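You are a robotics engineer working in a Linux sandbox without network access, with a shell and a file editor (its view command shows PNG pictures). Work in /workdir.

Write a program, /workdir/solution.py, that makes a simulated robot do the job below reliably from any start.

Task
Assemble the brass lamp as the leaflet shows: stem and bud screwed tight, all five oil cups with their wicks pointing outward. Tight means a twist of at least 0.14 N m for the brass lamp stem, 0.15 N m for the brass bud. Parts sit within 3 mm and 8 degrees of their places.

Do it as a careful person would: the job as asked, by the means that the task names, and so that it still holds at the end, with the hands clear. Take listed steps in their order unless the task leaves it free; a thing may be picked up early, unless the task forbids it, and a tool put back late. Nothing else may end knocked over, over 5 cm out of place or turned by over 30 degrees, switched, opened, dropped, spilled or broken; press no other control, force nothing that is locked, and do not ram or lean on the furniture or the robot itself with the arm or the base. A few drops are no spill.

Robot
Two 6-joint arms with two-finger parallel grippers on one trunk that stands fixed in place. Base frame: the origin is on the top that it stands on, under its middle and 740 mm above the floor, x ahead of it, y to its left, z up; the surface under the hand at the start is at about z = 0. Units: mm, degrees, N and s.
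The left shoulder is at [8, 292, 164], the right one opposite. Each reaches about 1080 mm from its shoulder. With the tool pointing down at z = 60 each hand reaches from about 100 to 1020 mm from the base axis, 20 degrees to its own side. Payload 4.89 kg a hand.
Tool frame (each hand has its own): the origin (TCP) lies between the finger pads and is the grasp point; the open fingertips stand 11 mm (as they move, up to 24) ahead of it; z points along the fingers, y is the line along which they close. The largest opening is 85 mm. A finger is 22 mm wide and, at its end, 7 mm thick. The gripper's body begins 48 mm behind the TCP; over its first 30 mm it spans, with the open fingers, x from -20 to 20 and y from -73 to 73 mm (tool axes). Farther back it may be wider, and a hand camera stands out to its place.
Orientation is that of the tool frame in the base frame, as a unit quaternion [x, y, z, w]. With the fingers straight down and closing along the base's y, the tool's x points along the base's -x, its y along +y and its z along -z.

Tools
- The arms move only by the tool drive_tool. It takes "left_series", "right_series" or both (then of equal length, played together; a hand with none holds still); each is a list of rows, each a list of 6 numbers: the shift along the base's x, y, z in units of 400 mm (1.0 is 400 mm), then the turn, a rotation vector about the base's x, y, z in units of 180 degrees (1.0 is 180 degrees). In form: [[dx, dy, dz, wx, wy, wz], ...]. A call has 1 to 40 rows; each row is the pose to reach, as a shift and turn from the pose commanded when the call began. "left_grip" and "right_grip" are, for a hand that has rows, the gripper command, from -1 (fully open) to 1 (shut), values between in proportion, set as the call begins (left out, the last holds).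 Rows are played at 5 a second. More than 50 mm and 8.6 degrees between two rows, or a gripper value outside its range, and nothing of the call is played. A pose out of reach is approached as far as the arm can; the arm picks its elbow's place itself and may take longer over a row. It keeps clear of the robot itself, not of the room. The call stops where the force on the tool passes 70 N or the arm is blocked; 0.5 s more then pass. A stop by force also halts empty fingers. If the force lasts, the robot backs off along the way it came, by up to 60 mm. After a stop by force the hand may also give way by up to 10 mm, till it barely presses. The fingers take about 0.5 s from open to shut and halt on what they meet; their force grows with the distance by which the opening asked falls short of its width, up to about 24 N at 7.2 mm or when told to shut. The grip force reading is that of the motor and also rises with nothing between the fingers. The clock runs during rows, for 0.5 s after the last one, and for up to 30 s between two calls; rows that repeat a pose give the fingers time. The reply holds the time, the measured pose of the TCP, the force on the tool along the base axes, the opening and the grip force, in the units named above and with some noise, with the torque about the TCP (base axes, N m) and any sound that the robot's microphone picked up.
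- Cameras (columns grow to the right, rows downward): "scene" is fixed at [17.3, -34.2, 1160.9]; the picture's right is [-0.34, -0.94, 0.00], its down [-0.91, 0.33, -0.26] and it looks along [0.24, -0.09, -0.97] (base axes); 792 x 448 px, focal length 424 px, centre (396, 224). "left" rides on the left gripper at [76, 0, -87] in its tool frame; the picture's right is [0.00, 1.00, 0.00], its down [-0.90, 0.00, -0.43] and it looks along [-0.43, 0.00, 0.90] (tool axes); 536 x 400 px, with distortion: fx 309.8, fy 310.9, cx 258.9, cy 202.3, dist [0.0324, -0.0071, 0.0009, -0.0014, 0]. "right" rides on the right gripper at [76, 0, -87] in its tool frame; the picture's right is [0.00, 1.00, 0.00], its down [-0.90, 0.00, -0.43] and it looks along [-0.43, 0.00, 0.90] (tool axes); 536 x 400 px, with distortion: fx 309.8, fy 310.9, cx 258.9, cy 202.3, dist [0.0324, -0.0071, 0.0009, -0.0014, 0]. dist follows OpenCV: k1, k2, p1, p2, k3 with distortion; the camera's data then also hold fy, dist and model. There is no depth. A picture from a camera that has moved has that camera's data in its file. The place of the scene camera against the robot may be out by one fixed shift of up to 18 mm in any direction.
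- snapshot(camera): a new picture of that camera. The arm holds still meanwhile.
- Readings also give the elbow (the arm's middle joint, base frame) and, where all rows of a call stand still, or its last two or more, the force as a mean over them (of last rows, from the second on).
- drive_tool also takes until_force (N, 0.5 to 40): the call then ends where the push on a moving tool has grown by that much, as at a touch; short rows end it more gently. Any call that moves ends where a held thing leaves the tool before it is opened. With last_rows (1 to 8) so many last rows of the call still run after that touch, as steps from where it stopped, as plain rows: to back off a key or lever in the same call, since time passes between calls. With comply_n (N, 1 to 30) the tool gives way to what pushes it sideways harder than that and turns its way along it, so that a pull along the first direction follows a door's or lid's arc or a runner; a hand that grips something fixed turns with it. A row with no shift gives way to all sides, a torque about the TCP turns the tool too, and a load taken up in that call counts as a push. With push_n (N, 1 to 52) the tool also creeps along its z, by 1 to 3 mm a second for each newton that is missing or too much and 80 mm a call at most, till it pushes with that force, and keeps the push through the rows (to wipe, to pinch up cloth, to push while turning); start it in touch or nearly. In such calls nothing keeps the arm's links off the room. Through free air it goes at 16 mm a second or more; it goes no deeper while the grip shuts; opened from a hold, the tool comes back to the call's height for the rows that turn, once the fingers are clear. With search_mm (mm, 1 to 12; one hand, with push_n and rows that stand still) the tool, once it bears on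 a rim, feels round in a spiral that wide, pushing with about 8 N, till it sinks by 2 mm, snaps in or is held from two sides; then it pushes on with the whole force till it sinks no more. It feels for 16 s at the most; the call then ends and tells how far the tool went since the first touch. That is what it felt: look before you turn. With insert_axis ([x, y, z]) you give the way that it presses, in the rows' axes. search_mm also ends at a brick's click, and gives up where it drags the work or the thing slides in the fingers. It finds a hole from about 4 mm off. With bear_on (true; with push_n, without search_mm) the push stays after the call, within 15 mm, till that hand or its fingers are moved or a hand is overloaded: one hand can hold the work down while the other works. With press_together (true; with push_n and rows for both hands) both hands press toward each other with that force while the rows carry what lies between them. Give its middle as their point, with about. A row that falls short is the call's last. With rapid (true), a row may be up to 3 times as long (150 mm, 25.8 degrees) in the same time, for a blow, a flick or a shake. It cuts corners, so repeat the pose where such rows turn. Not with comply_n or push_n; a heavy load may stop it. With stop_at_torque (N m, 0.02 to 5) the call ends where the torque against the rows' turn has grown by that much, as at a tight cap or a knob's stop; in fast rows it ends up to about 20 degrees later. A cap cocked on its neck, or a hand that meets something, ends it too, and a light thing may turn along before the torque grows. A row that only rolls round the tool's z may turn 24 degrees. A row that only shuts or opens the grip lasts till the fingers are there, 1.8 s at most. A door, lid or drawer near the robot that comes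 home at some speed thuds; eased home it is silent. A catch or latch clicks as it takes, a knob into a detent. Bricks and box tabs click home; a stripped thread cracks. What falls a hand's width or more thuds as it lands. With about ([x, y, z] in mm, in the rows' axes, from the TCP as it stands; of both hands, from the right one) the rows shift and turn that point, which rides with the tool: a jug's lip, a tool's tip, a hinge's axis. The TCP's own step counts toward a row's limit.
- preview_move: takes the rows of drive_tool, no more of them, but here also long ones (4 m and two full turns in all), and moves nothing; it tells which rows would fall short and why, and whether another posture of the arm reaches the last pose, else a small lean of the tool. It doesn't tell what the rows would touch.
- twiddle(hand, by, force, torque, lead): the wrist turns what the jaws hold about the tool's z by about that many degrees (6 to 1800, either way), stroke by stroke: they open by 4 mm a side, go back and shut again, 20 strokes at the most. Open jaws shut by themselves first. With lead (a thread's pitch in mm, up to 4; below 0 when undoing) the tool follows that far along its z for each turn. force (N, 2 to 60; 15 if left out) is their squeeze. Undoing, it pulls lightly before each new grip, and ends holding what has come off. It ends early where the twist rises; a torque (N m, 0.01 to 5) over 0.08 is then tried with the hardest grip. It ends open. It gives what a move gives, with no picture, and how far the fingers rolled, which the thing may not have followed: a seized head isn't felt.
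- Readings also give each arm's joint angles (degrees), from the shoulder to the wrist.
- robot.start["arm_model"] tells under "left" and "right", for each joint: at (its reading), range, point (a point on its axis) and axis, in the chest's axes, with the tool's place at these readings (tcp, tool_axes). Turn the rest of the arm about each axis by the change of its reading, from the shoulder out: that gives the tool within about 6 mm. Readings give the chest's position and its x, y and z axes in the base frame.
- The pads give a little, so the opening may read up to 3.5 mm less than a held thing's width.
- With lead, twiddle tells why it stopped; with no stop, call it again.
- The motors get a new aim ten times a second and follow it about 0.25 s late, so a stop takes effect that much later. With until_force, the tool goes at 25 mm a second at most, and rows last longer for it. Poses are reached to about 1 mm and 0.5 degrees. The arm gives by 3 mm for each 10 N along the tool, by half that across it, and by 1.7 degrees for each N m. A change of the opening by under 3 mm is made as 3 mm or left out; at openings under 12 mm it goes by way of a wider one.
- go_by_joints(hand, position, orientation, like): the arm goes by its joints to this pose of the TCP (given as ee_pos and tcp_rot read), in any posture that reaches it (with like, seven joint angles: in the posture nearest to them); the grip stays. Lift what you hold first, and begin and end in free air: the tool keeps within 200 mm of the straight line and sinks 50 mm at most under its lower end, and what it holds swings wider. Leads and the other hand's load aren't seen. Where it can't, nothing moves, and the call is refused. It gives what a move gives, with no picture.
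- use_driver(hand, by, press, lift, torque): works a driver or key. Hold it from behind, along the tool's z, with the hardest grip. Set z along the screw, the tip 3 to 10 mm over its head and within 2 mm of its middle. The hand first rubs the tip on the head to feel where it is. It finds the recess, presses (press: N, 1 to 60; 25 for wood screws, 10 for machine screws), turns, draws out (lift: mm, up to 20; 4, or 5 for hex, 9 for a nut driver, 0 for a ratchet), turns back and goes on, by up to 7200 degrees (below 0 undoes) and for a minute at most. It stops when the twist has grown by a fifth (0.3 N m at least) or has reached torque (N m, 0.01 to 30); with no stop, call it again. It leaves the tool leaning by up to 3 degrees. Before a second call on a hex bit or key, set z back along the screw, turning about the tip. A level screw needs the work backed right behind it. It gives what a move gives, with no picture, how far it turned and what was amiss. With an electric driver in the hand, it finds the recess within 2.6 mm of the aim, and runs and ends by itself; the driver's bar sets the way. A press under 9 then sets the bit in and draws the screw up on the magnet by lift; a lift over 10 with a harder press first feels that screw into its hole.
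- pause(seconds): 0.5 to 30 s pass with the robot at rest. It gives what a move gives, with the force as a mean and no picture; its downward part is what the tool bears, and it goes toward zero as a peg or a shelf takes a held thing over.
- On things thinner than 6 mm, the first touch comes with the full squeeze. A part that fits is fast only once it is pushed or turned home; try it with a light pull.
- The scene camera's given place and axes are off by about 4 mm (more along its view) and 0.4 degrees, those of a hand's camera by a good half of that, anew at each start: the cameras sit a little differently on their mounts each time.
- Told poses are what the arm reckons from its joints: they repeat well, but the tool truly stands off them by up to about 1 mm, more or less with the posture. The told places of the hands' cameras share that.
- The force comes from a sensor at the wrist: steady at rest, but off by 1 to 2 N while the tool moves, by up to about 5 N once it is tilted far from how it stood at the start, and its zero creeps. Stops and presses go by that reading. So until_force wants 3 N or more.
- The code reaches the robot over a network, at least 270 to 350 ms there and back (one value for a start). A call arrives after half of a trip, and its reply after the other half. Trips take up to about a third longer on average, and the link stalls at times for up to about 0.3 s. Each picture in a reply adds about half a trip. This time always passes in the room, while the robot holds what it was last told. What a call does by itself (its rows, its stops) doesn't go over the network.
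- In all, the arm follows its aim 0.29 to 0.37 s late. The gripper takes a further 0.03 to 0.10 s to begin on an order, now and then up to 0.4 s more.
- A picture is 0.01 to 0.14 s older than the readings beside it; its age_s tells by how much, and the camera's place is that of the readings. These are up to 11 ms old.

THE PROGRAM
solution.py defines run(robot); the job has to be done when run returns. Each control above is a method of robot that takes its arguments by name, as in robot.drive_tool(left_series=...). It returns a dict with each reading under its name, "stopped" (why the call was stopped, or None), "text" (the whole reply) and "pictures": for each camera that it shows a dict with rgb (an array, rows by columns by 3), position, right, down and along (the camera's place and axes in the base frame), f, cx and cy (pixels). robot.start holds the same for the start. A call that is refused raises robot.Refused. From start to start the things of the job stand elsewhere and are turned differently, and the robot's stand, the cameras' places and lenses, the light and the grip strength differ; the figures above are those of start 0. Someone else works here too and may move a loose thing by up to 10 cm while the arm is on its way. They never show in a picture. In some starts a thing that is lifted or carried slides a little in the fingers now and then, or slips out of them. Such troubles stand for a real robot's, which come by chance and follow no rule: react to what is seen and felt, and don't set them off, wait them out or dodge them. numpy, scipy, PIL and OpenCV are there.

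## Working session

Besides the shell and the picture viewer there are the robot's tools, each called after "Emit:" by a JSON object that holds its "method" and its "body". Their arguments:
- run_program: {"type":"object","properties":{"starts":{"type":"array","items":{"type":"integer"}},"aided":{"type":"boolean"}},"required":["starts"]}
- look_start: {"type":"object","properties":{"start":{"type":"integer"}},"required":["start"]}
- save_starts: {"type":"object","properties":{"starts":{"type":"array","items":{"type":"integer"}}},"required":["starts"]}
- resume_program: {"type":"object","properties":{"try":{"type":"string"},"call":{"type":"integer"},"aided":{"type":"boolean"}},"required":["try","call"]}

Start 0 reads:
time: 0.0
left_ee_pos: [556.0, 75.3, 303.1]
left_tcp_rot: [0.0, 1.0, 0.0, 0.0]
left_contact_force: [0.0, 0.0, 0.0]
left_moment: [0.0, 0.0, 0.0]
left_opening: 85.3
left_finger_force: 0.0
left_joint angles: [22.0, 13.4, 0.0, 81.4, 94.7, 90.0, 22.0]
left_elbow: [148.1, 377.0, 577.9]
right_ee_pos: [616.6, -355.8, 281.9]
right_tcp_rot: [0.0, 1.0, 0.0, 0.0]
right_contact_force: [0.0, 0.0, 0.0]
right_moment: [0.0, 0.0, 0.0]
right_opening: 85.3
right_finger_force: 0.1
right_joint angles: [-7.3, 7.7, 0.0, 91.3, 98.9, 90.0, -7.3]
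right_elbow: [117.0, -419.8, 584.9]
chest position: [-0.1, -0.1, 163.8]
chest axes: [[1.0, 0.0, 0.0], [0.0, 1.0, 0.0], [0.0, 0.0, 1.0]]
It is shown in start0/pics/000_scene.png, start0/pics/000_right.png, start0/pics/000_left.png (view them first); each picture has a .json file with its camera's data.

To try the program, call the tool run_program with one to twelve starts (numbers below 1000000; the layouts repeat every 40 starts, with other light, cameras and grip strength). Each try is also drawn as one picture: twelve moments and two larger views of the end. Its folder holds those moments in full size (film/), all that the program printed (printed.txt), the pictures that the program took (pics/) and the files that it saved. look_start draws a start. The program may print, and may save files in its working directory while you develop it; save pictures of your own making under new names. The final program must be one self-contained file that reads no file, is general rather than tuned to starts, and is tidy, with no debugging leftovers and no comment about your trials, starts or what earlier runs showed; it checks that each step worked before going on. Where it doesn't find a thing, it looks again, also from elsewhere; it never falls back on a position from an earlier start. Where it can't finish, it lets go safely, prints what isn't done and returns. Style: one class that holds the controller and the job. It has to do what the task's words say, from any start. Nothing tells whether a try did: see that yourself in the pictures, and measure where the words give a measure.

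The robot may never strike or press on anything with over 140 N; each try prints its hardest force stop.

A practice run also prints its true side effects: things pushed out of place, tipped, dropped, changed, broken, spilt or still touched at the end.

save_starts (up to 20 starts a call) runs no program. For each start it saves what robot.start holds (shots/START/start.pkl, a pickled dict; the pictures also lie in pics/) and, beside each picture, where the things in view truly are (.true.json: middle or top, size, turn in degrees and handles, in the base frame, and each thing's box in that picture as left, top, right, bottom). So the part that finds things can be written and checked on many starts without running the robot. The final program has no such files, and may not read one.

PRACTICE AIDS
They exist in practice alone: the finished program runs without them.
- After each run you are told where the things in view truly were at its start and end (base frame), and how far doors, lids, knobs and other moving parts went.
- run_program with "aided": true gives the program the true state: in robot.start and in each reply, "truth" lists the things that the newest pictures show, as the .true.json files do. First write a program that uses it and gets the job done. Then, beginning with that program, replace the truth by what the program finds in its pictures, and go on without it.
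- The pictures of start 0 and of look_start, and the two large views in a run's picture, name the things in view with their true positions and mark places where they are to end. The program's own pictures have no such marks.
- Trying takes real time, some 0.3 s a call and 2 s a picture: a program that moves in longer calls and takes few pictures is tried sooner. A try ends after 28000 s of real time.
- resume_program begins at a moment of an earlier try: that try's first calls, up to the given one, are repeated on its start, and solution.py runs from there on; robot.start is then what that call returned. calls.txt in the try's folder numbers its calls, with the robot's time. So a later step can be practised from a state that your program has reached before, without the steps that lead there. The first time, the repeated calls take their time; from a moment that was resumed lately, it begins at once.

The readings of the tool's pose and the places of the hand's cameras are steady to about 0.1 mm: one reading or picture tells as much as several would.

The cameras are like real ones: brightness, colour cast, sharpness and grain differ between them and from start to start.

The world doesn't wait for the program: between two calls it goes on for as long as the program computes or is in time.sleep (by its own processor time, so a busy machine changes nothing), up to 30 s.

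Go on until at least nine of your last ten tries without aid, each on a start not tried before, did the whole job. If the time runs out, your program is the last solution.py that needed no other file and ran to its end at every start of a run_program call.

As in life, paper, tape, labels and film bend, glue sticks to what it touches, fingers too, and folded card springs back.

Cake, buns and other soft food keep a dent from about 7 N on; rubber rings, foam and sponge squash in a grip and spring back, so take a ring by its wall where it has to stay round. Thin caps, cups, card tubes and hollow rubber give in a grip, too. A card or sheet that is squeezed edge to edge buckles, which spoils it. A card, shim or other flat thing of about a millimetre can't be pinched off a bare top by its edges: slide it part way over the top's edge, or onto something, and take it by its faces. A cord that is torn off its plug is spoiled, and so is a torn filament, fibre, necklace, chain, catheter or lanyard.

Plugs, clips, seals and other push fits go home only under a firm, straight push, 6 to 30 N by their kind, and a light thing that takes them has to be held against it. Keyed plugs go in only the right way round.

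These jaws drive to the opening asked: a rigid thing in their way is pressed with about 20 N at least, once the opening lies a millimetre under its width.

```bash
cd /workdir; ls -laR . | head -50; for f in start0/pics/*.json; do echo $f; cat $f; echo; done; nproc; free -g; python3 -c "import cv2, numpy, scipy; print(cv2.__version__, numpy.__version__, scipy.__version__)"; pip list 2>/dev/null
```

```text
.:
total 16
drwxr-xr-x  4 agent agent 4096 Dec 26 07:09 .
drwxr-xr-x 22 root  root  4096 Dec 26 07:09 ..
drwxr-xr-x  2 agent agent 4096 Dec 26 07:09 pics
drwxr-xr-x  3 agent agent 4096 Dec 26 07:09 start0

./pics:
total 8
drwxr-xr-x 2 agent agent 4096 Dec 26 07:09 .
drwxr-xr-x 4 agent agent 4096 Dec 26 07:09 ..

./start0:
total 12
drwxr-xr-x 3 agent agent 4096 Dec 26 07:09 .
drwxr-xr-x 4 agent agent 4096 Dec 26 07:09 ..
drwxr-xr-x 2 agent agent 4096 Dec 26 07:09 pics

./start0/pics:
total 996
drwxr-xr-x 2 agent agent   4096 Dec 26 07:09 .
drwxr-xr-x 3 agent agent   4096 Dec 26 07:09 ..
-rw-r--r-- 1 agent agent    272 Jan  1  1970 000_left.json
-rw-r--r-- 1 agent agent 252857 Jan  1  1970 000_left.png
-rw-r--r-- 1 agent agent    273 Jan  1  1970 000_right.json
-rw-r--r-- 1 agent agent 284847 Jan  1  1970 000_right.png
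-rw-r--r-- 1 agent agent    196 Jan  1  1970 000_scene.json
-rw-r--r-- 1 agent agent 456105 Jan  1  1970 000_scene.png
start0/pics/000_left.json
{"position": [480.9, 76.2, 389.3], "right": [-0.0003, 1.0, -0.0004], "down": [0.9022, 0.0005, 0.4313], "along": [0.4313, -0.0003, -0.9022], "f": 309.8, "cx": 258.9, "cy": 202.3, "fy": 310.9, "dist": [0.0324, -0.0071, 0.0009, -0.0014, 0], "model": "radial", "age_s": 0.033}
start0/pics/000_right.json
{"position": [540.7, -356.3, 369.1], "right": [-0.0006, 1.0, -0.0001], "down": [0.9024, 0.0006, 0.4307], "along": [0.4307, 0.0001, -0.9024], "f": 309.8, "cx": 258.9, "cy": 202.3, "fy": 310.9, "dist": [0.0324, -0.0071, 0.0009, -0.0014, 0], "model": "radial", "age_s": 0.017}
start0/pics/000_scene.json
{"position": [17.3, -34.2, 1160.9], "right": [-0.3422, -0.9396, 0.0], "down": [-0.9076, 0.3306, -0.2588], "along": [0.2431, -0.0885, -0.9659], "f": 424.4, "cx": 396.0, "cy": 224.0, "age_s": 0.079}
2
               total        used        free      shared  buff/cache   available
Mem:               3           0           3           0           0           3
Swap:              0           0           0
4.12.0 2.3.5 1.16.1
```

View /workdir/start0/pics/000_scene.png

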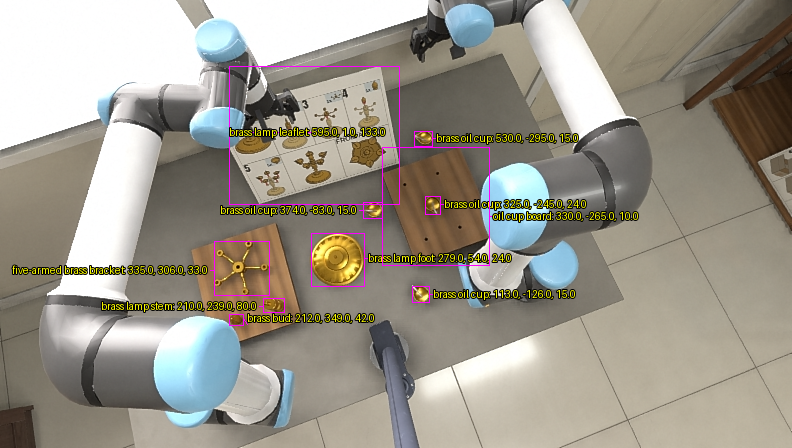

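View /workdir/start0/pics/000_right.png

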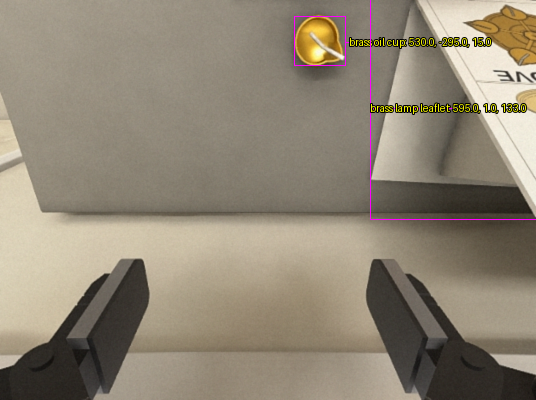

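View /workdir/start0/pics/000_left.png

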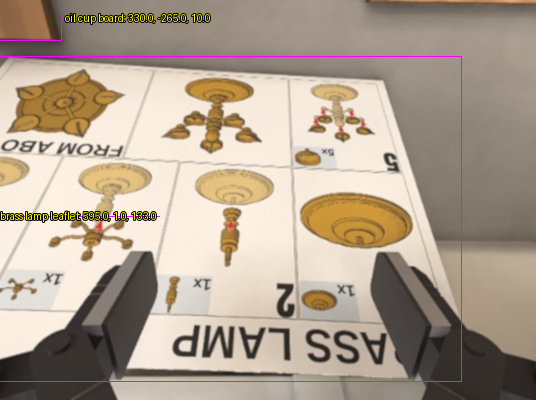

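Emit:
{"method": "save_starts", "body": {"starts": [0,1,2,3,4,5,6,7,8,9,10,11,12,13,14,15,16,17,18,19]}}

```text
shots/0: start.pkl, pics/000_scene.true.json, pics/000_right.true.json, pics/000_left.true.json
shots/1: start.pkl, pics/000_scene.true.json, pics/000_right.true.json, pics/000_left.true.json
shots/2: start.pkl, pics/000_scene.true.json, pics/000_right.true.json, pics/000_left.true.json
shots/3: start.pkl, pics/000_scene.true.json, pics/000_right.true.json, pics/000_left.true.json
shots/4: start.pkl, pics/000_scene.true.json, pics/000_right.true.json, pics/000_left.true.json
shots/5: start.pkl, pics/000_scene.true.json, pics/000_right.true.json, pics/000_left.true.json
shots/6: start.pkl, pics/000_scene.true.json, pics/000_right.true.json, pics/000_left.true.json
shots/7: start.pkl, pics/000_scene.true.json, pics/000_right.true.json, pics/000_left.true.json
shots/8: start.pkl, pics/000_scene.true.json, pics/000_right.true.json, pics/000_left.true.json
shots/9: start.pkl, pics/000_scene.true.json, pics/000_right.true.json, pics/000_left.true.json
shots/10: start.pkl, pics/000_scene.true.json, pics/000_right.true.json, pics/000_left.true.json
shots/11: start.pkl, pics/000_scene.true.json, pics/000_right.true.json, pics/000_left.true.json
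shots/12: start.pkl, pics/000_scene.true.json, pics/000_right.true.json, pics/000_left.true.json
shots/13: start.pkl, pics/000_scene.true.json, pics/000_right.true.json, pics/000_left.true.json
shots/14: start.pkl, pics/000_scene.true.json, pics/000_right.true.json, pics/000_left.true.json
shots/15: start.pkl, pics/000_scene.true.json, pics/000_right.true.json, pics/000_left.true.json
shots/16: start.pkl, pics/000_scene.true.json, pics/000_right.true.json, pics/000_left.true.json
shots/17: start.pkl, pics/000_scene.true.json, pics/000_right.true.json, pics/000_left.true.json
shots/18: start.pkl, pics/000_scene.true.json, pics/000_right.true.json, pics/000_left.true.json
shots/19: start.pkl, pics/000_scene.true.json, pics/000_right.true.json, pics/000_left.true.json
```

Emit:
{"method": "look_start", "body": {"start": 1}}

```text
time: 0.0
left_ee_pos: [585.0, 261.4, 244.1]
left_tcp_rot: [0.0, 1.0, -0.001, 0.0]
left_contact_force: [0.0, 0.0, 0.0]
left_moment: [0.0, 0.0, 0.0]
left_opening: 85.0
left_finger_force: 0.0
left_joint angles: [2.6, 7.1, 0.0, 97.6, 104.7, 89.9, 2.6]
left_elbow: [112.0, 411.0, 585.9]
right_ee_pos: [522.1, -204.6, 302.1]
right_tcp_rot: [0.0, 1.0, 0.0, 0.0]
right_contact_force: [0.0, 0.0, 0.0]
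right_moment: [0.0, 0.0, 0.0]
right_opening: 85.0
right_finger_force: 0.1
right_joint angles: [9.8, 0.4, 0.0, 96.2, 96.6, 90.0, 9.7]
right_elbow: [61.0, -412.9, 589.1]
chest position: [0.1, -0.1, 164.1]
chest axes: [[1.0, 0.0, 0.0], [0.0, 1.0, 0.0], [0.0, 0.0, 1.0]]
pictures: runs/002_start1/pics/000_scene.png, runs/002_start1/pics/000_right.png, runs/002_start1/pics/000_left.png
```

Emit:
{"method": "save_starts", "body": {"starts": [20,21,22,23,24,25,26,27,28,29,30,31,32,33,34,35,36,37,38,39]}}

```text
shots/20: start.pkl, pics/000_scene.true.json, pics/000_right.true.json, pics/000_left.true.json
shots/21: start.pkl, pics/000_scene.true.json, pics/000_right.true.json, pics/000_left.true.json
shots/22: start.pkl, pics/000_scene.true.json, pics/000_right.true.json, pics/000_left.true.json
shots/23: start.pkl, pics/000_scene.true.json, pics/000_right.true.json, pics/000_left.true.json
shots/24: start.pkl, pics/000_scene.true.json, pics/000_right.true.json, pics/000_left.true.json
shots/25: start.pkl, pics/000_scene.true.json, pics/000_right.true.json, pics/000_left.true.json
shots/26: start.pkl, pics/000_scene.true.json, pics/000_right.true.json, pics/000_left.true.json
shots/27: start.pkl, pics/000_scene.true.json, pics/000_right.true.json, pics/000_left.true.json
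shots/28: start.pkl, pics/000_scene.true.json, pics/000_right.true.json, pics/000_left.true.json
shots/29: start.pkl, pics/000_scene.true.json, pics/000_right.true.json, pics/000_left.true.json
shots/30: start.pkl, pics/000_scene.true.json, pics/000_right.true.json, pics/000_left.true.json
shots/31: start.pkl, pics/000_scene.true.json, pics/000_right.true.json, pics/000_left.true.json
shots/32: start.pkl, pics/000_scene.true.json, pics/000_right.true.json, pics/000_left.true.json
shots/33: start.pkl, pics/000_scene.true.json, pics/000_right.true.json, pics/000_left.true.json
shots/34: start.pkl, pics/000_scene.true.json, pics/000_right.true.json, pics/000_left.true.json
shots/35: start.pkl, pics/000_scene.true.json, pics/000_right.true.json, pics/000_left.true.json
shots/36: start.pkl, pics/000_scene.true.json, pics/000_right.true.json, pics/000_left.true.json
shots/37: start.pkl, pics/000_scene.true.json, pics/000_right.true.json, pics/000_left.true.json
shots/38: start.pkl, pics/000_scene.true.json, pics/000_right.true.json, pics/000_left.true.json
shots/39: start.pkl, pics/000_scene.true.json, pics/000_right.true.json, pics/000_left.true.json
```

```bash
cd /workdir; ls -R shots/0 runs; python3 -c "
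import json,pickle
print(json.dumps(json.load(open('shots/0/pics/000_scene.true.json'))))
s=pickle.load(open('shots/0/start.pkl','rb'))
for k,v in s.items():
    if k=='pictures':
        for c,p in v.items(): print(c,{a:(b if a!='rgb' else b.shape) for a,b in p.items()})
    else: print(k,repr(v))
"
```

```text
runs:
002_start1

runs/002_start1:
pics

runs/002_start1/pics:
000_left.json
000_left.png
000_right.json
000_right.png
000_scene.json
000_scene.png

shots/0:
pics
start.pkl

shots/0/pics:
000_left.json
000_left.png
000_left.true.json
000_right.json
000_right.png
000_right.true.json
000_scene.json
000_scene.png
000_scene.true.json
{"time_s": 0.0, "things": [{"name": "brass lamp foot", "centre": [279.0, 54.0, 24.0], "size": [148.0, 148.0, 47.0], "yaw": -79.0, "tilt": 0, "foot_top_z": [0.0, 47.0], "box": [311, 233, 364, 286]}, {"name": "five-armed brass bracket", "centre": [335.0, 306.0, 33.0], "size": [146.0, 139.0, 26.0], "yaw": -91.0, "tilt": 0, "foot_top_z": [20.0, 46.0], "box": [214, 241, 269, 295]}, {"name": "brass oil cup", "centre": [530.0, -295.0, 15.0], "size": [42.0, 51.0, 29.0], "yaw": 151.0, "tilt": 0, "foot_top_z": [0.0, 29.0], "box": [414, 131, 432, 146]}, {"name": "brass oil cup", "centre": [113.0, -126.0, 15.0], "size": [42.0, 51.0, 29.0], "yaw": 118.0, "tilt": 0, "foot_top_z": [0.0, 29.0], "box": [412, 286, 429, 302]}, {"name": "brass oil cup", "centre": [325.0, -245.0, 24.0], "size": [42.0, 51.0, 29.0], "yaw": -90.0, "tilt": 0, "foot_top_z": [9.0, 38.0], "box": [425, 196, 440, 214]}, {"name": "brass oil cup", "centre": [374.0, -83.0, 15.0], "size": [42.0, 51.0, 29.0], "yaw": 168.0, "tilt": 0, "foot_top_z": [0.0, 29.0], "box": [363, 202, 382, 218]}, {"name": "brass lamp stem", "centre": [210.0, 239.0, 80.0], "size": [30.0, 30.0, 120.0], "yaw": -91.0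, "tilt": 0, "foot_top_z": [20.0, 141.0], "box": [263, 298, 284, 312]}, {"name": "brass bud", "centre": [212.0, 349.0, 42.0], "size": [26.0, 26.0, 44.0], "yaw": -91.0, "tilt": 0, "foot_top_z": [20.0, 64.0], "box": [229, 314, 243, 325]}, {"name": "brass lamp leaflet", "centre": [595.0, 1.0, 133.0], "size": [420.0, 193.0, 265.0], "yaw": -93.0, "tilt": 0, "foot_top_z": [0.0, 265.0], "box": [229, 66, 399, 204]}, {"name": "oil cup board", "centre": [330.0, -265.0, 10.0], "size": [240.0, 280.0, 20.0], "yaw": -90.0, "tilt": 0, "foot_top_z": [0.0, 20.0], "box": [382, 147, 489, 265]}]}
stopped None
text 'time: 0.0\nleft_ee_pos: [556.0, 75.3, 303.1]\nleft_tcp_rot: [0.0, 1.0, 0.0, 0.0]\nleft_contact_force: [0.0, 0.0, 0.0]\nleft_moment: [0.0, 0.0, 0.0]\nleft_opening: 85.3\nleft_finger_force: 0.0\nleft_joint angles: [22.0, 13.4, 0.0, 81.4, 94.7, 90.0, 22.0]\nleft_elbow: [148.1, 377.0, 577.9]\nright_ee_pos: [616.6, -355.8, 281.9]\nright_tcp_rot: [0.0, 1.0, 0.0, 0.0]\nright_contact_force: [0.0, 0.0, 0.0]\nright_moment: [0.0, 0.0, 0.0]\nright_opening: 85.3\nright_finger_force: 0.1\nright_joint angles: [-7.3, 7.7, 0.0, 91.3, 98.9, 90.0, -7.3]\nright_elbow: [117.0, -419.8, 584.9]\nchest position: [-0.1, -0.1, 163.8]\nchest axes: [[1.0, 0.0, 0.0], [0.0, 1.0, 0.0], [0.0, 0.0, 1.0]]'
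time 0.0
left_ee_pos [556.0, 75.3, 303.1]
left_tcp_rot [0.0, 1.0, 0.0, 0.0]
left_contact_force [0.0, 0.0, 0.0]
left_moment [0.0, 0.0, 0.0]
left_opening 85.3
left_finger_force 0.0
left_joint angles [22.0, 13.4, 0.0, 81.4, 94.7, 90.0, 22.0]
left_elbow [148.1, 377.0, 577.9]
right_ee_pos [616.6, -355.8, 281.9]
right_tcp_rot [0.0, 1.0, 0.0, 0.0]
right_contact_force [0.0, 0.0, 0.0]
right_moment [0.0, 0.0, 0.0]
right_opening 85.3
right_finger_force 0.1
right_joint angles [-7.3, 7.7, 0.0, 91.3, 98.9, 90.0, -7.3]
right_elbow [117.0, -419.8, 584.9]
chest position [-0.1, -0.1, 163.8]
chest axes [[1.0, 0.0, 0.0], [0.0, 1.0, 0.0], [0.0, 0.0, 1.0]]
scene {'position': array([  17.3,  -34.2, 1160.9]), 'right': array([-0.3422, -0.9396,  0.    ]), 'down': array([-0.9076,  0.3306, -0.2588]), 'along': array([ 0.2431, -0.0885, -0.9659]), 'f': 424.4, 'cx': 396.0, 'cy': 224.0, 'age_s': 0.079, 'rgb': (448, 792, 3)}
right {'position': array([ 540.7, -356.3,  369.1]), 'right': array([-6.e-04,  1.e+00, -1.e-04]), 'down': array([9.024e-01, 6.000e-04, 4.307e-01]), 'along': array([ 4.307e-01,  1.000e-04, -9.024e-01]), 'f': 309.8, 'cx': 258.9, 'cy': 202.3, 'fy': 310.9, 'dist': array([ 0.0324, -0.0071,  0.0009, -0.0014,  0.    ]), 'model': 'radial', 'age_s': 0.017, 'rgb': (400, 536, 3)}
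left {'position': array([480.9,  76.2, 389.3]), 'right': array([-3.e-04,  1.e+00, -4.e-04]), 'down': array([9.022e-01, 5.000e-04, 4.313e-01]), 'along': array([ 4.313e-01, -3.000e-04, -9.022e-01]), 'f': 309.8, 'cx': 258.9, 'cy': 202.3, 'fy': 310.9, 'dist': array([ 0.0324, -0.0071,  0.0009, -0.0014,  0.    ]), 'model': 'radial', 'age_s': 0.033, 'rgb': (400, 536, 3)}
arm_model {'left': {'at': [21.98, 13.36, 0.0, 81.35, 94.72, 89.99, 21.99], 'range': [[-170.0, 170.0], [-95.0, 112.0], [0.0, 0.0], [2.0, 164.0], [-66.0, 273.0], [-170.0, 170.0], [-175.0, 175.0]], 'point': [[60.0, 420.0, 0.0], [8.4, 292.0, 0.0], [8.4, 292.0, 0.0], [148.5, 376.8, 413.5], [510.7, 230.5, 381.3], [463.2, 112.8, 381.3], [555.9, 75.3, 281.3]], 'axis': [[0.0, 0.0, -1.0], [0.3743, 0.9273, 0.0], [0.0, 0.0, 0.0], [0.3743, 0.9273, 0.0], [-0.3743, -0.9273, 0.0], [0.9273, -0.3743, 0.0001], [-0.0001, 0.0002, 1.0]], 'slides': [False, False, False, False, False, False, False], 'tcp': [555.9, 75.3, 139.3], 'tool_axes': [[-1.0, -0.0002, -0.0001], [-0.0002, 1.0, -0.0002], [0.0001, -0.0002, -1.0]]}, 'right': {'at': [-7.25, 7.67, 0.0, 91.29, 98.92, 90.0, -7.27], 'range': [[-170.0, 170.0], [-95.0, 112.0], [0.0, 0.0], [2.0, 164.0], [-66.0, 273.0], [-170.0, 170.0], [-175.0, 175.0]], 'point': [[60.0, -420.0, 0.0], [77.4, -283.1, 0.0], [77.4, -283.1, 0.0], [117.1, -420.2, 421.2], [501.3, -469.1, 360.2], [517.3, -343.1, 360.2], [616.4, -355.8, 260.2]], 'axis': [[0.0, 0.0, 1.0], [0.1263, 0.992, 0.0], [0.0, 0.0, 0.0], [0.1263, 0.992, 0.0], [-0.1263, -0.992, 0.0], [-0.992, 0.1263, 0.0006], [-0.0006, 0.0001, -1.0]], 'slides': [False, False, False, False, False, False, False], 'tcp': [616.4, -355.7, 118.1], 'tool_axes': [[-1.0, -0.0002, 0.0006], [-0.0002, 1.0, 0.0001], [-0.0006, 0.0001, -1.0]]}}
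```

View /workdir/runs/002_start1/pics/000_scene.png

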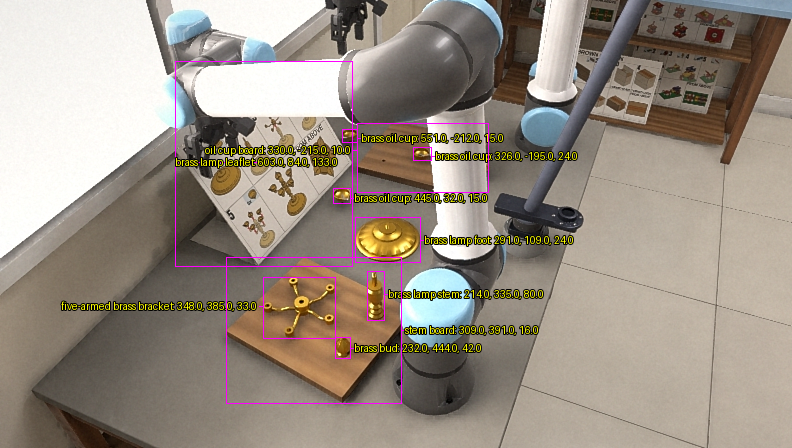

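```bash
cd /workdir; cat > ov.py <<'E'
import json,pickle,numpy as np,cv2
for s in range(40):
    st=pickle.load(open(f'shots/{s}/start.pkl','rb'))
    p=st['pictures']['scene']
    th={}
    for c in ['scene','left','right']:
        for t in json.load(open(f'shots/{s}/pics/000_{c}.true.json'))['things']:
            th[(t['name'],tuple(t['centre']))]=t
    print(s,'cam',p['position'],np.round(p['along'],2),p['f'],p['rgb'].shape,'L',st['left_ee_pos'],'R',st['right_ee_pos'],st['chest position'], st['pictures']['left']['f'],st['pictures']['left']['rgb'].shape)
    out=[]
    for k in sorted(th):
        t=th[k]
        out.append('%s%s y%d%s'%(t['name'].split()[-1] if 'board' not in t['name'] else t['name'].split()[0]+'B',[int(x) for x in t['centre']],t['yaw'],' T%d'%t['tilt'] if t['tilt'] else ''))
    print('    ','; '.join(out))
ims=[pickle.load(open(f'shots/{s}/start.pkl','rb'))['pictures']['scene']['rgb'] for s in range(40)]
for k in range(4):
    a=[cv2.resize(i,(660,373),interpolation=cv2.INTER_AREA) for i in ims[k*10:k*10+10]]+[np.zeros((373,660,3),np.uint8)]*2
    cv2.imwrite(f'pics/ov{k}.png',np.vstack([np.hstack(a[r*3:r*3+3]) for r in range(4)])[:,:,::-1])
E
python3 ov.py
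```

```text
0 cam [  17.3  -34.2 1160.9] [ 0.24 -0.09 -0.97] 424.4 (448, 792, 3) L [556.0, 75.3, 303.1] R [616.6, -355.8, 281.9] [-0.1, -0.1, 163.8] 309.8 (400, 536, 3)
     bud[212, 349, 42] y-91; foot[279, 54, 24] y-79; leaflet[595, 1, 133] y-93; stem[210, 239, 80] y-91; cup[113, -126, 15] y118; cup[325, -245, 24] y-90; cup[374, -83, 15] y168; cup[530, -295, 15] y151; bracket[335, 306, 33] y-91; oilB[330, -265, 10] y-90
1 cam [-163.5 1045.4  969. ] [ 0.3  -0.69 -0.66] 615.4 (448, 792, 3) L [585.0, 261.4, 244.1] R [522.1, -204.6, 302.1] [0.1, -0.1, 164.1] 309.8 (400, 536, 3)
     bud[232, 444, 42] y-99; foot[291, 109, 24] y-103; leaflet[603, 84, 133] y-93; stem[214, 335, 80] y-99; cup[326, -195, 24] y-90; cup[445, 32, 15] y-126; cup[551, -212, 15] y169; bracket[348, 385, 33] y-99; oilB[330, -215, 10] y-90; stemB[309, 391, 16] y-99
2 cam [  19.5 -105.3 1079.4] [ 0.18 -0.03 -0.98] 347.4 (448, 792, 3) L [561.0, 16.5, 342.9] R [444.3, -427.6, 267.0] [-0.0, -0.0, 163.9] 309.8 (400, 536, 3)
     bud[194, 320, 42] y-98; foot[249, -18, 24] y-66; leaflet[554, -41, 133] y-92; stem[179, 211, 80] y-98; cup[2, -164, 15] y30; cup[248, -177, 15] y36; cup[276, -295, 24] y-90; cup[297, -453, 9] y-39 T47; cup[394, -125, 15] y-158; bracket[312, 264, 33] y-98; oilB[280, -315, 10] y-90
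3 cam [  13.    21.9 1114.6] [ 0.25 -0.07 -0.97] 442.7 (448, 792, 3) L [554.2, 88.4, 325.9] R [534.3, -437.0, 278.7] [-0.1, -0.1, 163.9] 309.8 (400, 536, 3)
     bud[235, 281, 42] y-99; foot[283, -47, 24] y-82; leaflet[587, -40, 133] y-90; stem[218, 172, 80] y-99; cup[96, -185, 15] y38; cup[168, -257, 15] y-179; cup[325, -295, 24] y-90; cup[421, -149, 15] y-58; cup[601, -343, 15] y135; bracket[352, 222, 33] y-99; oilB[330, -315, 10] y-90; stemB[313, 228, 16] y-99
4 cam [  40.2  -29.  1159.5] [ 0.2  -0.01 -0.98] 445.6 (448, 792, 3) L [549.8, 111.6, 303.9] R [547.1, -445.3, 320.2] [-0.0, -0.0, 163.9] 309.8 (400, 536, 3)
     bud[216, 357, 42] y-89; foot[276, 71, 24] y-86; leaflet[598, 43, 133] y-91; stem[217, 247, 80] y-89; cup[124, 26, 15] y-121; cup[273, -63, 15] y-153; cup[325, -195, 24] y-90; cup[354, -351, 9] y49 T47; bracket[341, 318, 33] y-89; oilB[330, -215, 10] y-90; stemB[301, 318, 16] y-89
5 cam [ -76.1 -188.7 1382.9] [ 0.29  0.14 -0.95] 615.4 (448, 792, 3) L [534.8, 169.4, 313.0] R [560.6, -351.0, 250.5] [-0.1, 0.1, 163.9] 309.8 (400, 536, 3)
     bud[213, 407, 42] y-94; foot[339, 54, 24] y-80; leaflet[599, 43, 133] y-89; stem[205, 297, 80] y-94; cup[158, -139, 9] y-77 T47; cup[241, -145, 24] y-90; cup[326, -195, 24] y-90; cup[486, -288, 9] y127 T47; bracket[334, 359, 33] y-94; oilB[330, -215, 10] y-90; stemB[295, 361, 16] y-94
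6 cam [ -257.3 -1023.3   839.5] [ 0.5   0.67 -0.55] 615.4 (448, 792, 3) L [560.3, 29.1, 246.1] R [566.9, -506.5, 305.3] [0.0, -0.2, 164.0] 309.8 (400, 536, 3)
     bud[217, 296, 42] y-84; foot[291, 5, 24] y-82; leaflet[596, -45, 133] y-89; stem[229, 187, 80] y-84; cup[306, -307, 24] y-94; cup[401, -141, 15] y14; cup[466, -320, 10] y-164 T47; cup[577, -364, 15] y80; bracket[344, 270, 33] y-84; oilB[310, -327, 10] y-94; stemB[306, 266, 16] y-84
7 cam [ 50.3 701.9 663.2] [ 0.34 -0.69 -0.64] 615.4 (448, 792, 3) L [531.1, 180.9, 281.2] R [653.0, -282.1, 271.9] [-0.0, 0.0, 163.9] 309.8 (400, 536, 3)
     bud[204, 271, 42] y-82; foot[271, -12, 24] y-74; leaflet[599, 10, 133] y-87; stem[220, 162, 80] y-82; cup[325, -295, 24] y-90; cup[330, -173, 14] y52 T47; cup[417, 52, 15] y125; cup[610, -256, 15] y-90; bracket[333, 249, 33] y-82; oilB[330, -315, 10] y-90; stemB[294, 243, 16] y-82
8 cam [ -144.  -1131.6   809.3] [ 0.41  0.72 -0.56] 615.4 (448, 792, 3) L [598.7, 26.3, 273.2] R [554.1, -570.8, 250.7] [0.1, 0.2, 164.0] 309.8 (400, 536, 3)
     bud[214, 280, 42] y-79; foot[309, -15, 24] y-77; leaflet[609, -33, 133] y-88; stem[236, 173, 80] y-79; cup[128, -103, 15] y109; cup[164, -332, 9] y-167 T47; cup[321, -311, 24] y-92; cup[330, -467, 9] y-88 T47; cup[599, -314, 15] y-13; bracket[344, 266, 33] y-79; oilB[324, -331, 10] y-92
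9 cam [-37.8 -66.6 965. ] [ 0.37  0.02 -0.93] 548.9 (448, 792, 3) L [546.7, 125.2, 250.1] R [526.4, -316.8, 311.1] [-0.1, -0.0, 164.1] 309.8 (400, 536, 3)
     bud[243, 252, 42] y-86; foot[293, -15, 24] y-82; leaflet[604, 7, 133] y-90; stem[250, 142, 80] y-86; cup[127, -107, 15] y-173; cup[262, -164, 9] y-155 T47; cup[324, -293, 24] y-87; cup[443, -117, 15] y59; cup[454, 38, 15] y-16; bracket[369, 220, 33] y-86; oilB[330, -313, 10] y-87; stemB[330, 218, 16] y-86
10 cam [-381.1 1268.8 1048.4] [ 0.32 -0.76 -0.56] 615.4 (448, 792, 3) L [386.7, -42.4, 300.4] R [419.4, -426.8, 321.3] [0.0, -0.0, 164.0] 309.8 (400, 536, 3)
     bud[228, 253, 42] y-90; foot[310, -117, 24] y-90; leaflet[607, -71, 133] y-89; stem[227, 143, 80] y-90; cup[115, -242, 15] y137; cup[326, -345, 24] y-90; cup[450, -219, 12] y61 T47; cup[485, -363, 15] y-62 T47; cup[515, -449, 15] y86; bracket[351, 213, 33] y-90; oilB[330, -365, 10] y-90; stemB[312, 213, 16] y-90
11 cam [  23.3  151.5 1078.8] [ 0.2  -0.29 -0.94] 452.2 (448, 792, 3) L [539.1, 156.9, 339.0] R [538.8, -379.8, 285.3] [0.0, 0.1, 164.0] 309.8 (400, 536, 3)
     bud[235, 355, 42] y-105; foot[334, -2, 24] y-112; leaflet[590, -42, 133] y-92; stem[206, 249, 80] y-105; cup[113, -207, 15] y-170; cup[295, -168, 9] y172 T47; cup[326, -295, 24] y-90; cup[370, -485, 15] y-93; cup[503, -326, 9] y91 T47; bracket[344, 284, 33] y-105; oilB[330, -315, 10] y-90; stemB[307, 295, 16] y-105
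12 cam [  35.3 -889.2  634.5] [ 0.25  0.77 -0.59] 500.1 (448, 792, 3) L [647.5, 277.8, 254.8] R [610.4, -296.4, 302.2] [-0.1, -0.0, 164.1] 309.8 (400, 536, 3)
     foot[335, 1, 24] y-109; leaflet[585, 0, 133] y-89; stem[233, 197, 80] y-81; cup[217, -501, 12] y122 T47; cup[269, -207, 15] y-7; cup[298, -322, 24] y-80; cup[341, -182, 12] y-62 T47; bracket[344, 287, 33] y-81; oilB[306, -341, 10] y-80; stemB[306, 280, 16] y-81
13 cam [  49.5 -191.4 1117.6] [ 0.25  0.07 -0.96] 615.4 (448, 792, 3) L [554.0, -90.5, 288.9] R [379.4, -490.1, 283.2] [-0.1, 0.2, 164.0] 309.8 (400, 536, 3)
     bud[246, 285, 42] y-93; foot[295, -103, 24] y-101; leaflet[594, -86, 133] y-89; stem[240, 175, 80] y-93; cup[97, -188, 15] y-155; cup[332, -370, 24] y-91; cup[399, -527, 9] y-45 T47; cup[503, -424, 15] y-99 T47; bracket[368, 238, 33] y-93; oilB[336, -391, 10] y-91
14 cam [-102.6    4.2 1059.9] [ 0.44 -0.07 -0.9 ] 615.4 (448, 792, 3) L [535.2, 168.1, 282.7] R [573.1, -398.3, 258.0] [0.1, 0.1, 164.0] 309.8 (400, 536, 3)
     bud[173, 259, 42] y-83; foot[278, -30, 24] y-86; leaflet[558, 10, 133] y-88; stem[186, 149, 80] y-83; cup[82, -272, 15] y61; cup[126, -25, 15] y-57; cup[275, -295, 24] y-90; cup[399, -118, 15] y-92; cup[520, -280, 15] y125; bracket[301, 233, 33] y-83; oilB[280, -315, 10] y-90; stemB[262, 229, 16] y-83
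15 cam [  57.1 -147.1 1140.5] [ 0.21 -0.02 -0.98] 444.1 (448, 792, 3) L [560.0, 36.5, 337.4] R [533.7, -524.1, 310.9] [0.0, -0.3, 164.0] 309.8 (400, 536, 3)
     bud[232, 321, 42] y-104; foot[288, -30, 24] y-92; leaflet[615, 9, 133] y-89; stem[206, 214, 80] y-104; cup[149, -143, 15] y-37; cup[302, -177, 9] y-104 T47; cup[326, -295, 24] y-90; cup[400, -451, 9] y-29 T47; cup[411, -345, 24] y-90; bracket[343, 252, 33] y-104; oilB[330, -315, 10] y-90
16 cam [ -46.7  -54.7 1207. ] [ 0.23 -0.02 -0.97] 370.7 (448, 792, 3) L [529.1, 187.7, 330.4] R [645.5, -464.3, 320.2] [0.0, -0.1, 164.0] 309.8 (400, 536, 3)
     bud[209, 363, 42] y-78; foot[292, 49, 24] y-79; leaflet[601, 58, 133] y-88; stem[231, 255, 80] y-78; cup[58, -130, 15] y-28; cup[232, -128, 15] y-12; cup[325, -245, 24] y-90; cup[420, -84, 15] y-1; cup[497, -363, 9] y35 T47; bracket[339, 349, 33] y-78; stemB[301, 341, 16] y-78
17 cam [  74.6 -714.8  678.5] [ 0.22  0.67 -0.71] 615.4 (448, 792, 3) L [639.7, 102.0, 291.1] R [461.5, -401.2, 328.3] [-0.1, 0.1, 164.0] 309.8 (400, 536, 3)
     foot[280, -19, 24] y-95; leaflet[606, 6, 133] y-90; stem[209, 235, 80] y-99; cup[159, -355, 9] y-114 T47; cup[162, -258, 9] y-83 T47; cup[321, -150, 9] y-148 T47; cup[326, -283, 24] y-90; cup[518, -275, 15] y-5; bracket[343, 286, 33] y-99; oilB[331, -303, 10] y-90
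18 cam [-491.2 1159.6 1161.7] [ 0.4  -0.72 -0.57] 615.4 (448, 792, 3) L [559.8, 38.6, 327.0] R [484.4, -493.3, 351.0] [0.1, -0.1, 164.0] 309.8 (400, 536, 3)
     bud[220, 304, 42] y-84; foot[327, -18, 24] y-69; leaflet[588, -11, 133] y-90; stem[231, 195, 80] y-84; cup[97, -201, 15] y-13; cup[181, -78, 15] y78; cup[326, -295, 24] y-90; cup[389, -459, 9] y-32 T47; cup[492, -293, 15] y-78 T47; bracket[348, 277, 33] y-84; oilB[330, -315, 10] y-90
19 cam [  34.3  -10.4 1099.9] [ 0.26  0.13 -0.96] 382.7 (448, 792, 3) L [527.1, 552.5, 303.2] R [474.0, 25.9, 320.3] [-0.0, -0.1, 164.0] 309.8 (400, 536, 3)
     foot[289, 205, 24] y-91; leaflet[598, 181, 133] y-90; stem[230, 412, 80] y-92; cup[84, 120, 15] y138; cup[105, -165, 15] y-170; cup[325, -95, 24] y-90; cup[325, 36, 15] y-52; cup[522, -105, 15] y41; bracket[357, 477, 33] y-92; oilB[330, -115, 10] y-90; stemB[318, 479, 16] y-92
20 cam [-355.9 1285.9 1115.5] [ 0.34 -0.75 -0.57] 615.4 (448, 792, 3) L [538.7, 156.0, 335.5] R [477.1, -295.2, 343.6] [-0.0, -0.1, 164.0] 309.8 (400, 536, 3)
     bud[230, 433, 42] y-92; foot[274, 79, 24] y-91; leaflet[611, 42, 133] y-91; stem[226, 323, 80] y-92; cup[165, -202, 15] y105; cup[177, -363, 9] y-8 T47; cup[321, -230, 24] y-86; cup[371, -95, 15] y-18 T47; cup[403, -175, 24] y-86; bracket[352, 389, 33] y-92; oilB[327, -250, 10] y-86
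21 cam [  64.2   -2.4 1048.1] [ 0.25 -0.05 -0.97] 518.3 (448, 792, 3) L [559.5, 48.1, 351.6] R [550.2, -371.6, 251.2] [0.1, -0.0, 164.0] 309.8 (400, 536, 3)
     bud[231, 285, 42] y-93; foot[313, 5, 24] y-92; leaflet[597, -5, 133] y-92; stem[226, 175, 80] y-93; cup[183, -46, 15] y156; cup[207, -215, 9] y-162 T47; cup[302, -331, 24] y-81; cup[349, -133, 15] y48; cup[449, 48, 15] y10; bracket[353, 239, 33] y-93; oilB[310, -350, 10] y-81
22 cam [-249.4 -728.1  636.7] [ 0.64  0.51 -0.57] 615.4 (448, 792, 3) L [472.0, -54.6, 248.7] R [422.7, -564.3, 327.8] [-0.1, 0.0, 164.2] 309.8 (400, 536, 3)
     bud[212, 222, 42] y-82; foot[268, -150, 24] y-110; leaflet[598, -114, 133] y-89; stem[228, 113, 80] y-82; cup[51, -240, 15] y-61; cup[181, -472, 14] y137 T47; cup[328, -394, 24] y-89; cup[439, -228, 15] y42; cup[491, -441, 15] y-69; bracket[341, 200, 33] y-82; oilB[333, -414, 10] y-89; stemB[302, 194, 16] y-82
23 cam [110.2 808.8 715.7] [ 0.21 -0.72 -0.66] 615.4 (448, 792, 3) L [536.6, 424.9, 349.3] R [557.8, -61.2, 272.3] [0.0, -0.2, 163.9] 309.8 (400, 536, 3)
     bud[246, 377, 42] y-95; foot[321, 76, 24] y-74; leaflet[610, 64, 133] y-92; stem[235, 267, 80] y-95; cup[176, 107, 15] y71; cup[271, -337, 15] y161 T47; cup[300, -186, 24] y-97; cup[392, -63, 12] y-71 T47; cup[456, -305, 9] y77 T47; bracket[365, 325, 33] y-95; oilB[302, -206, 10] y-97; stemB[326, 329, 16] y-95
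24 cam [ -152.4 -1215.6   831.4] [ 0.37  0.76 -0.52] 615.4 (448, 792, 3) L [471.5, -57.7, 269.9] R [500.9, -595.8, 286.1] [-0.0, -0.0, 163.9] 309.8 (400, 536, 3)
     bud[215, 246, 42] y-77; foot[311, -67, 24] y-88; leaflet[601, -114, 133] y-90; cup[171, -355, 15] y13; cup[326, -346, 24] y-89; cup[366, -224, 9] y160 T47; cup[500, -442, 9] y106 T47; bracket[345, 235, 33] y-77; oilB[331, -366, 10] y-89; stemB[307, 226, 16] y-77
25 cam [  10.8  289.9 1109.3] [ 0.21 -0.37 -0.91] 400.1 (448, 792, 3) L [440.0, 486.8, 314.5] R [473.1, -483.6, 325.6] [-0.2, 0.2, 164.1] 309.8 (400, 536, 3)
     bud[219, 382, 42] y-89; foot[278, -10, 24] y-57; stem[221, 272, 80] y-89; cup[167, -257, 9] y-157 T47; cup[321, -242, 24] y-88; cup[463, -406, 15] y-2; cup[489, -239, 9] y67 T47; bracket[344, 344, 33] y-89; oilB[326, -262, 10] y-88; stemB[305, 343, 16] y-89
26 cam [-148.4  -96.6 1072. ] [ 0.38  0.01 -0.93] 506.6 (448, 792, 3) L [551.7, 102.5, 284.5] R [590.4, -466.6, 244.0] [-0.0, 0.0, 163.8] 309.8 (400, 536, 3)
     bud[211, 301, 42] y-96; foot[287, -25, 24] y-84; leaflet[604, -16, 133] y-88; stem[201, 191, 80] y-96; cup[132, -94, 15] y-179; cup[308, -168, 11] y106 T47; cup[316, -297, 24] y-94; cup[417, 19, 15] y52; bracket[331, 249, 33] y-96; oilB[319, -318, 10] y-94; stemB[292, 253, 16] y-96
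27 cam [ -54.3  -44.9 1105.9] [ 0.29  0.   -0.96] 471.4 (448, 792, 3) L [548.1, 118.2, 333.9] R [475.5, -364.8, 303.4] [-0.0, -0.1, 164.2] 309.8 (400, 536, 3)
     bud[232, 324, 42] y-93; foot[288, -32, 24] y-89; leaflet[612, -14, 133] y-90; stem[227, 215, 80] y-93; cup[129, -221, 15] y-131; cup[326, -295, 24] y-90; cup[420, -91, 15] y24; cup[424, -163, 9] y-135 T47; cup[512, -378, 15] y50; bracket[354, 278, 33] y-93; oilB[330, -315, 10] y-90; stemB[315, 280, 16] y-93
28 cam [-426.1  280.9  705.6] [ 0.65 -0.51 -0.56] 615.4 (448, 792, 3) L [470.5, -63.5, 250.4] R [165.1, -805.4, 324.4] [0.2, 0.0, 163.9] 309.8 (400, 536, 3)
     bud[240, 201, 42] y-90; foot[324, -155, 24] y-111; leaflet[598, -136, 133] y-89; stem[240, 91, 80] y-90; cup[32, -189, 15] y156; cup[161, -518, 9] y-79 T47; cup[307, -560, 14] y131 T47; cup[326, -395, 24] y-90; cup[554, -423, 15] y15; bracket[364, 160, 33] y-90; oilB[330, -415, 10] y-90; stemB[325, 160, 16] y-90
29 cam [-556.2 1144.2 1125.9] [ 0.46 -0.69 -0.55] 615.4 (448, 792, 3) L [554.1, 87.7, 321.4] R [641.2, -426.1, 327.0] [-0.1, -0.0, 163.9] 309.8 (400, 536, 3)
     bud[221, 355, 42] y-83; foot[306, 29, 24] y-104; leaflet[600, 3, 133] y-90; stem[234, 246, 80] y-83; cup[95, -54, 15] y174; cup[214, -228, 24] y-83; cup[305, -266, 24] y-83; cup[419, -404, 11] y123 T47; cup[625, -256, 15] y-111; bracket[349, 330, 33] y-83
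30 cam [  16.9  -14.9 1055. ] [ 0.27  0.06 -0.96] 379.7 (448, 792, 3) L [620.4, 350.2, 314.2] R [533.1, -175.8, 289.5] [-0.0, -0.1, 163.8] 309.8 (400, 536, 3)
     foot[307, 76, 24] y-120; leaflet[600, 51, 133] y-92; stem[225, 312, 80] y-82; cup[148, -14, 15] y-145; cup[169, -118, 12] y19 T47; cup[171, -205, 15] y92; cup[328, -185, 24] y-89; cup[389, -62, 11] y102 T47; bracket[339, 398, 33] y-82; oilB[333, -205, 10] y-89; stemB[300, 393, 16] y-82
31 cam [-134.8  761.5  625.1] [ 0.43 -0.71 -0.56] 575.3 (448, 792, 3) L [514.0, 224.1, 247.5] R [544.9, -134.0, 248.5] [-0.1, 0.0, 164.1] 309.8 (400, 536, 3)
     bud[208, 422, 42] y-86; foot[285, 89, 24] y-106; leaflet[587, 86, 133] y-90; stem[216, 312, 80] y-86; cup[56, -267, 15] y117; cup[325, -195, 24] y-90; cup[351, -45, 15] y103; cup[433, -12, 15] y-124; cup[576, -198, 15] y148; bracket[335, 390, 33] y-86; oilB[330, -215, 10] y-90; stemB[296, 387, 16] y-86
32 cam [  56.  -740.8  478. ] [ 0.42  0.83 -0.38] 615.4 (448, 792, 3) L [554.6, 301.3, 336.1] R [570.5, -219.0, 293.0] [0.1, -0.1, 164.2] 309.8 (400, 536, 3)
     bud[244, 413, 42] y-91; foot[292, 87, 24] y-92; leaflet[597, 61, 133] y-93; stem[243, 303, 80] y-91; cup[325, -195, 24] y-90; cup[357, -73, 9] y142 T47; cup[496, -246, 9] y43 T47; bracket[368, 372, 33] y-91; oilB[330, -215, 10] y-90; stemB[329, 372, 16] y-91
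33 cam [  15.1   89.1 1092.6] [ 0.34 -0.12 -0.93] 428.5 (448, 792, 3) L [540.1, 150.8, 295.0] R [673.8, -376.5, 288.4] [0.1, -0.2, 163.9] 309.8 (400, 536, 3)
     bud[235, 296, 42] y-101; foot[324, -19, 24] y-101; leaflet[610, -19, 133] y-91; stem[214, 188, 80] y-101; cup[162, -97, 15] y-88; cup[303, -147, 15] y86; cup[326, -295, 24] y-90; cup[423, -159, 15] y-124; cup[493, -291, 14] y-136 T47; bracket[349, 233, 33] y-101; oilB[330, -315, 10] y-90; stemB[310, 240, 16] y-101
34 cam [  55.4  -85.1 1022.1] [ 0.29  0.01 -0.96] 533.5 (448, 792, 3) L [556.4, 71.0, 300.6] R [492.1, -403.0, 289.1] [-0.1, 0.1, 164.0] 309.8 (400, 536, 3)
     bud[208, 296, 42] y-84; foot[274, -61, 24] y-71; leaflet[591, -4, 133] y-94; stem[219, 186, 80] y-84; cup[316, -310, 24] y-90; cup[401, -360, 24] y-90; cup[410, -148, 15] y91; cup[598, -291, 15] y-25; bracket[336, 268, 33] y-84; oilB[320, -330, 10] y-90; stemB[297, 264, 16] y-84
35 cam [ -13.   -70.7 1095.2] [ 0.32 -0.01 -0.95] 547.5 (448, 792, 3) L [474.9, 2.0, 295.3] R [622.3, -487.9, 254.8] [0.1, 0.0, 164.1] 309.8 (400, 536, 3)
     bud[228, 296, 42] y-80; foot[267, -9, 24] y-63; leaflet[597, -43, 133] y-89; stem[248, 188, 80] y-80; cup[122, -197, 15] y-117; cup[247, -161, 15] y172; cup[325, -295, 24] y-90; cup[436, -110, 15] y-155; cup[494, -385, 14] y-137 T47; bracket[357, 279, 33] y-80; oilB[330, -315, 10] y-90; stemB[319, 272, 16] y-80
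36 cam [ 17.8 641.2 486.4] [ 0.31 -0.84 -0.43] 552.4 (448, 792, 3) L [560.4, -16.8, 325.4] R [482.6, -554.9, 316.6] [0.2, -0.1, 164.0] 309.8 (400, 536, 3)
     bud[224, 224, 42] y-99; foot[278, -95, 24] y-88; leaflet[596, -132, 133] y-89; stem[207, 116, 80] y-99; cup[157, -205, 15] y18; cup[330, -407, 24] y-89; cup[377, -289, 9] y-85 T47; cup[414, -176, 15] y-142; cup[503, -388, 11] y173 T47; bracket[340, 166, 33] y-99; oilB[334, -427, 10] y-89; stemB[302, 172, 16] y-99
37 cam [ -612.6 -1519.5  1319.7] [ 0.43  0.67 -0.6 ] 615.4 (448, 792, 3) L [505.4, 243.9, 276.9] R [592.4, -219.1, 243.0] [-0.2, 0.1, 163.9] 309.8 (400, 536, 3)
     bud[215, 409, 42] y-78; foot[321, 59, 24] y-94; leaflet[599, 81, 133] y-87; stem[238, 301, 80] y-78; cup[54, -267, 15] y-68; cup[90, -23, 15] y112; cup[325, -195, 24] y-90; cup[407, -75, 9] y101 T47; cup[491, -252, 15] y-60 T47; bracket[345, 395, 33] y-78; oilB[330, -215, 10] y-90; stemB[307, 387, 16] y-78
38 cam [-254.9  998.2  839.4] [ 0.39 -0.72 -0.58] 615.4 (448, 792, 3) L [567.1, 327.5, 293.4] R [533.4, -173.4, 273.4] [0.0, 0.0, 164.2] 309.8 (400, 536, 3)
     bud[228, 362, 42] y-86; foot[287, 22, 24] y-83; leaflet[607, 4, 133] y-88; stem[235, 252, 80] y-86; cup[105, -41, 15] y-45; cup[162, -290, 14] y52 T47; cup[361, -116, 15] y-20; cup[440, -79, 15] y158; bracket[354, 330, 33] y-86; oilB[328, -259, 10] y-93; stemB[315, 327, 16] y-86
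39 cam [-413.6 -972.1  940.8] [ 0.53  0.58 -0.62] 615.4 (448, 792, 3) L [473.2, -39.1, 250.3] R [505.0, -484.2, 303.8] [0.1, 0.0, 163.9] 309.8 (400, 536, 3)
     bud[217, 217, 42] y-82; foot[308, -70, 24] y-99; leaflet[613, -56, 133] y-89; stem[232, 108, 80] y-82; cup[115, -200, 15] y-134; cup[326, -345, 24] y-90; cup[460, -173, 15] y-151; cup[488, -457, 9] y0 T47; cup[490, -367, 9] y27 T47; bracket[345, 195, 33] y-82; oilB[330, -365, 10] y-90; stemB[307, 189, 16] y-82
```

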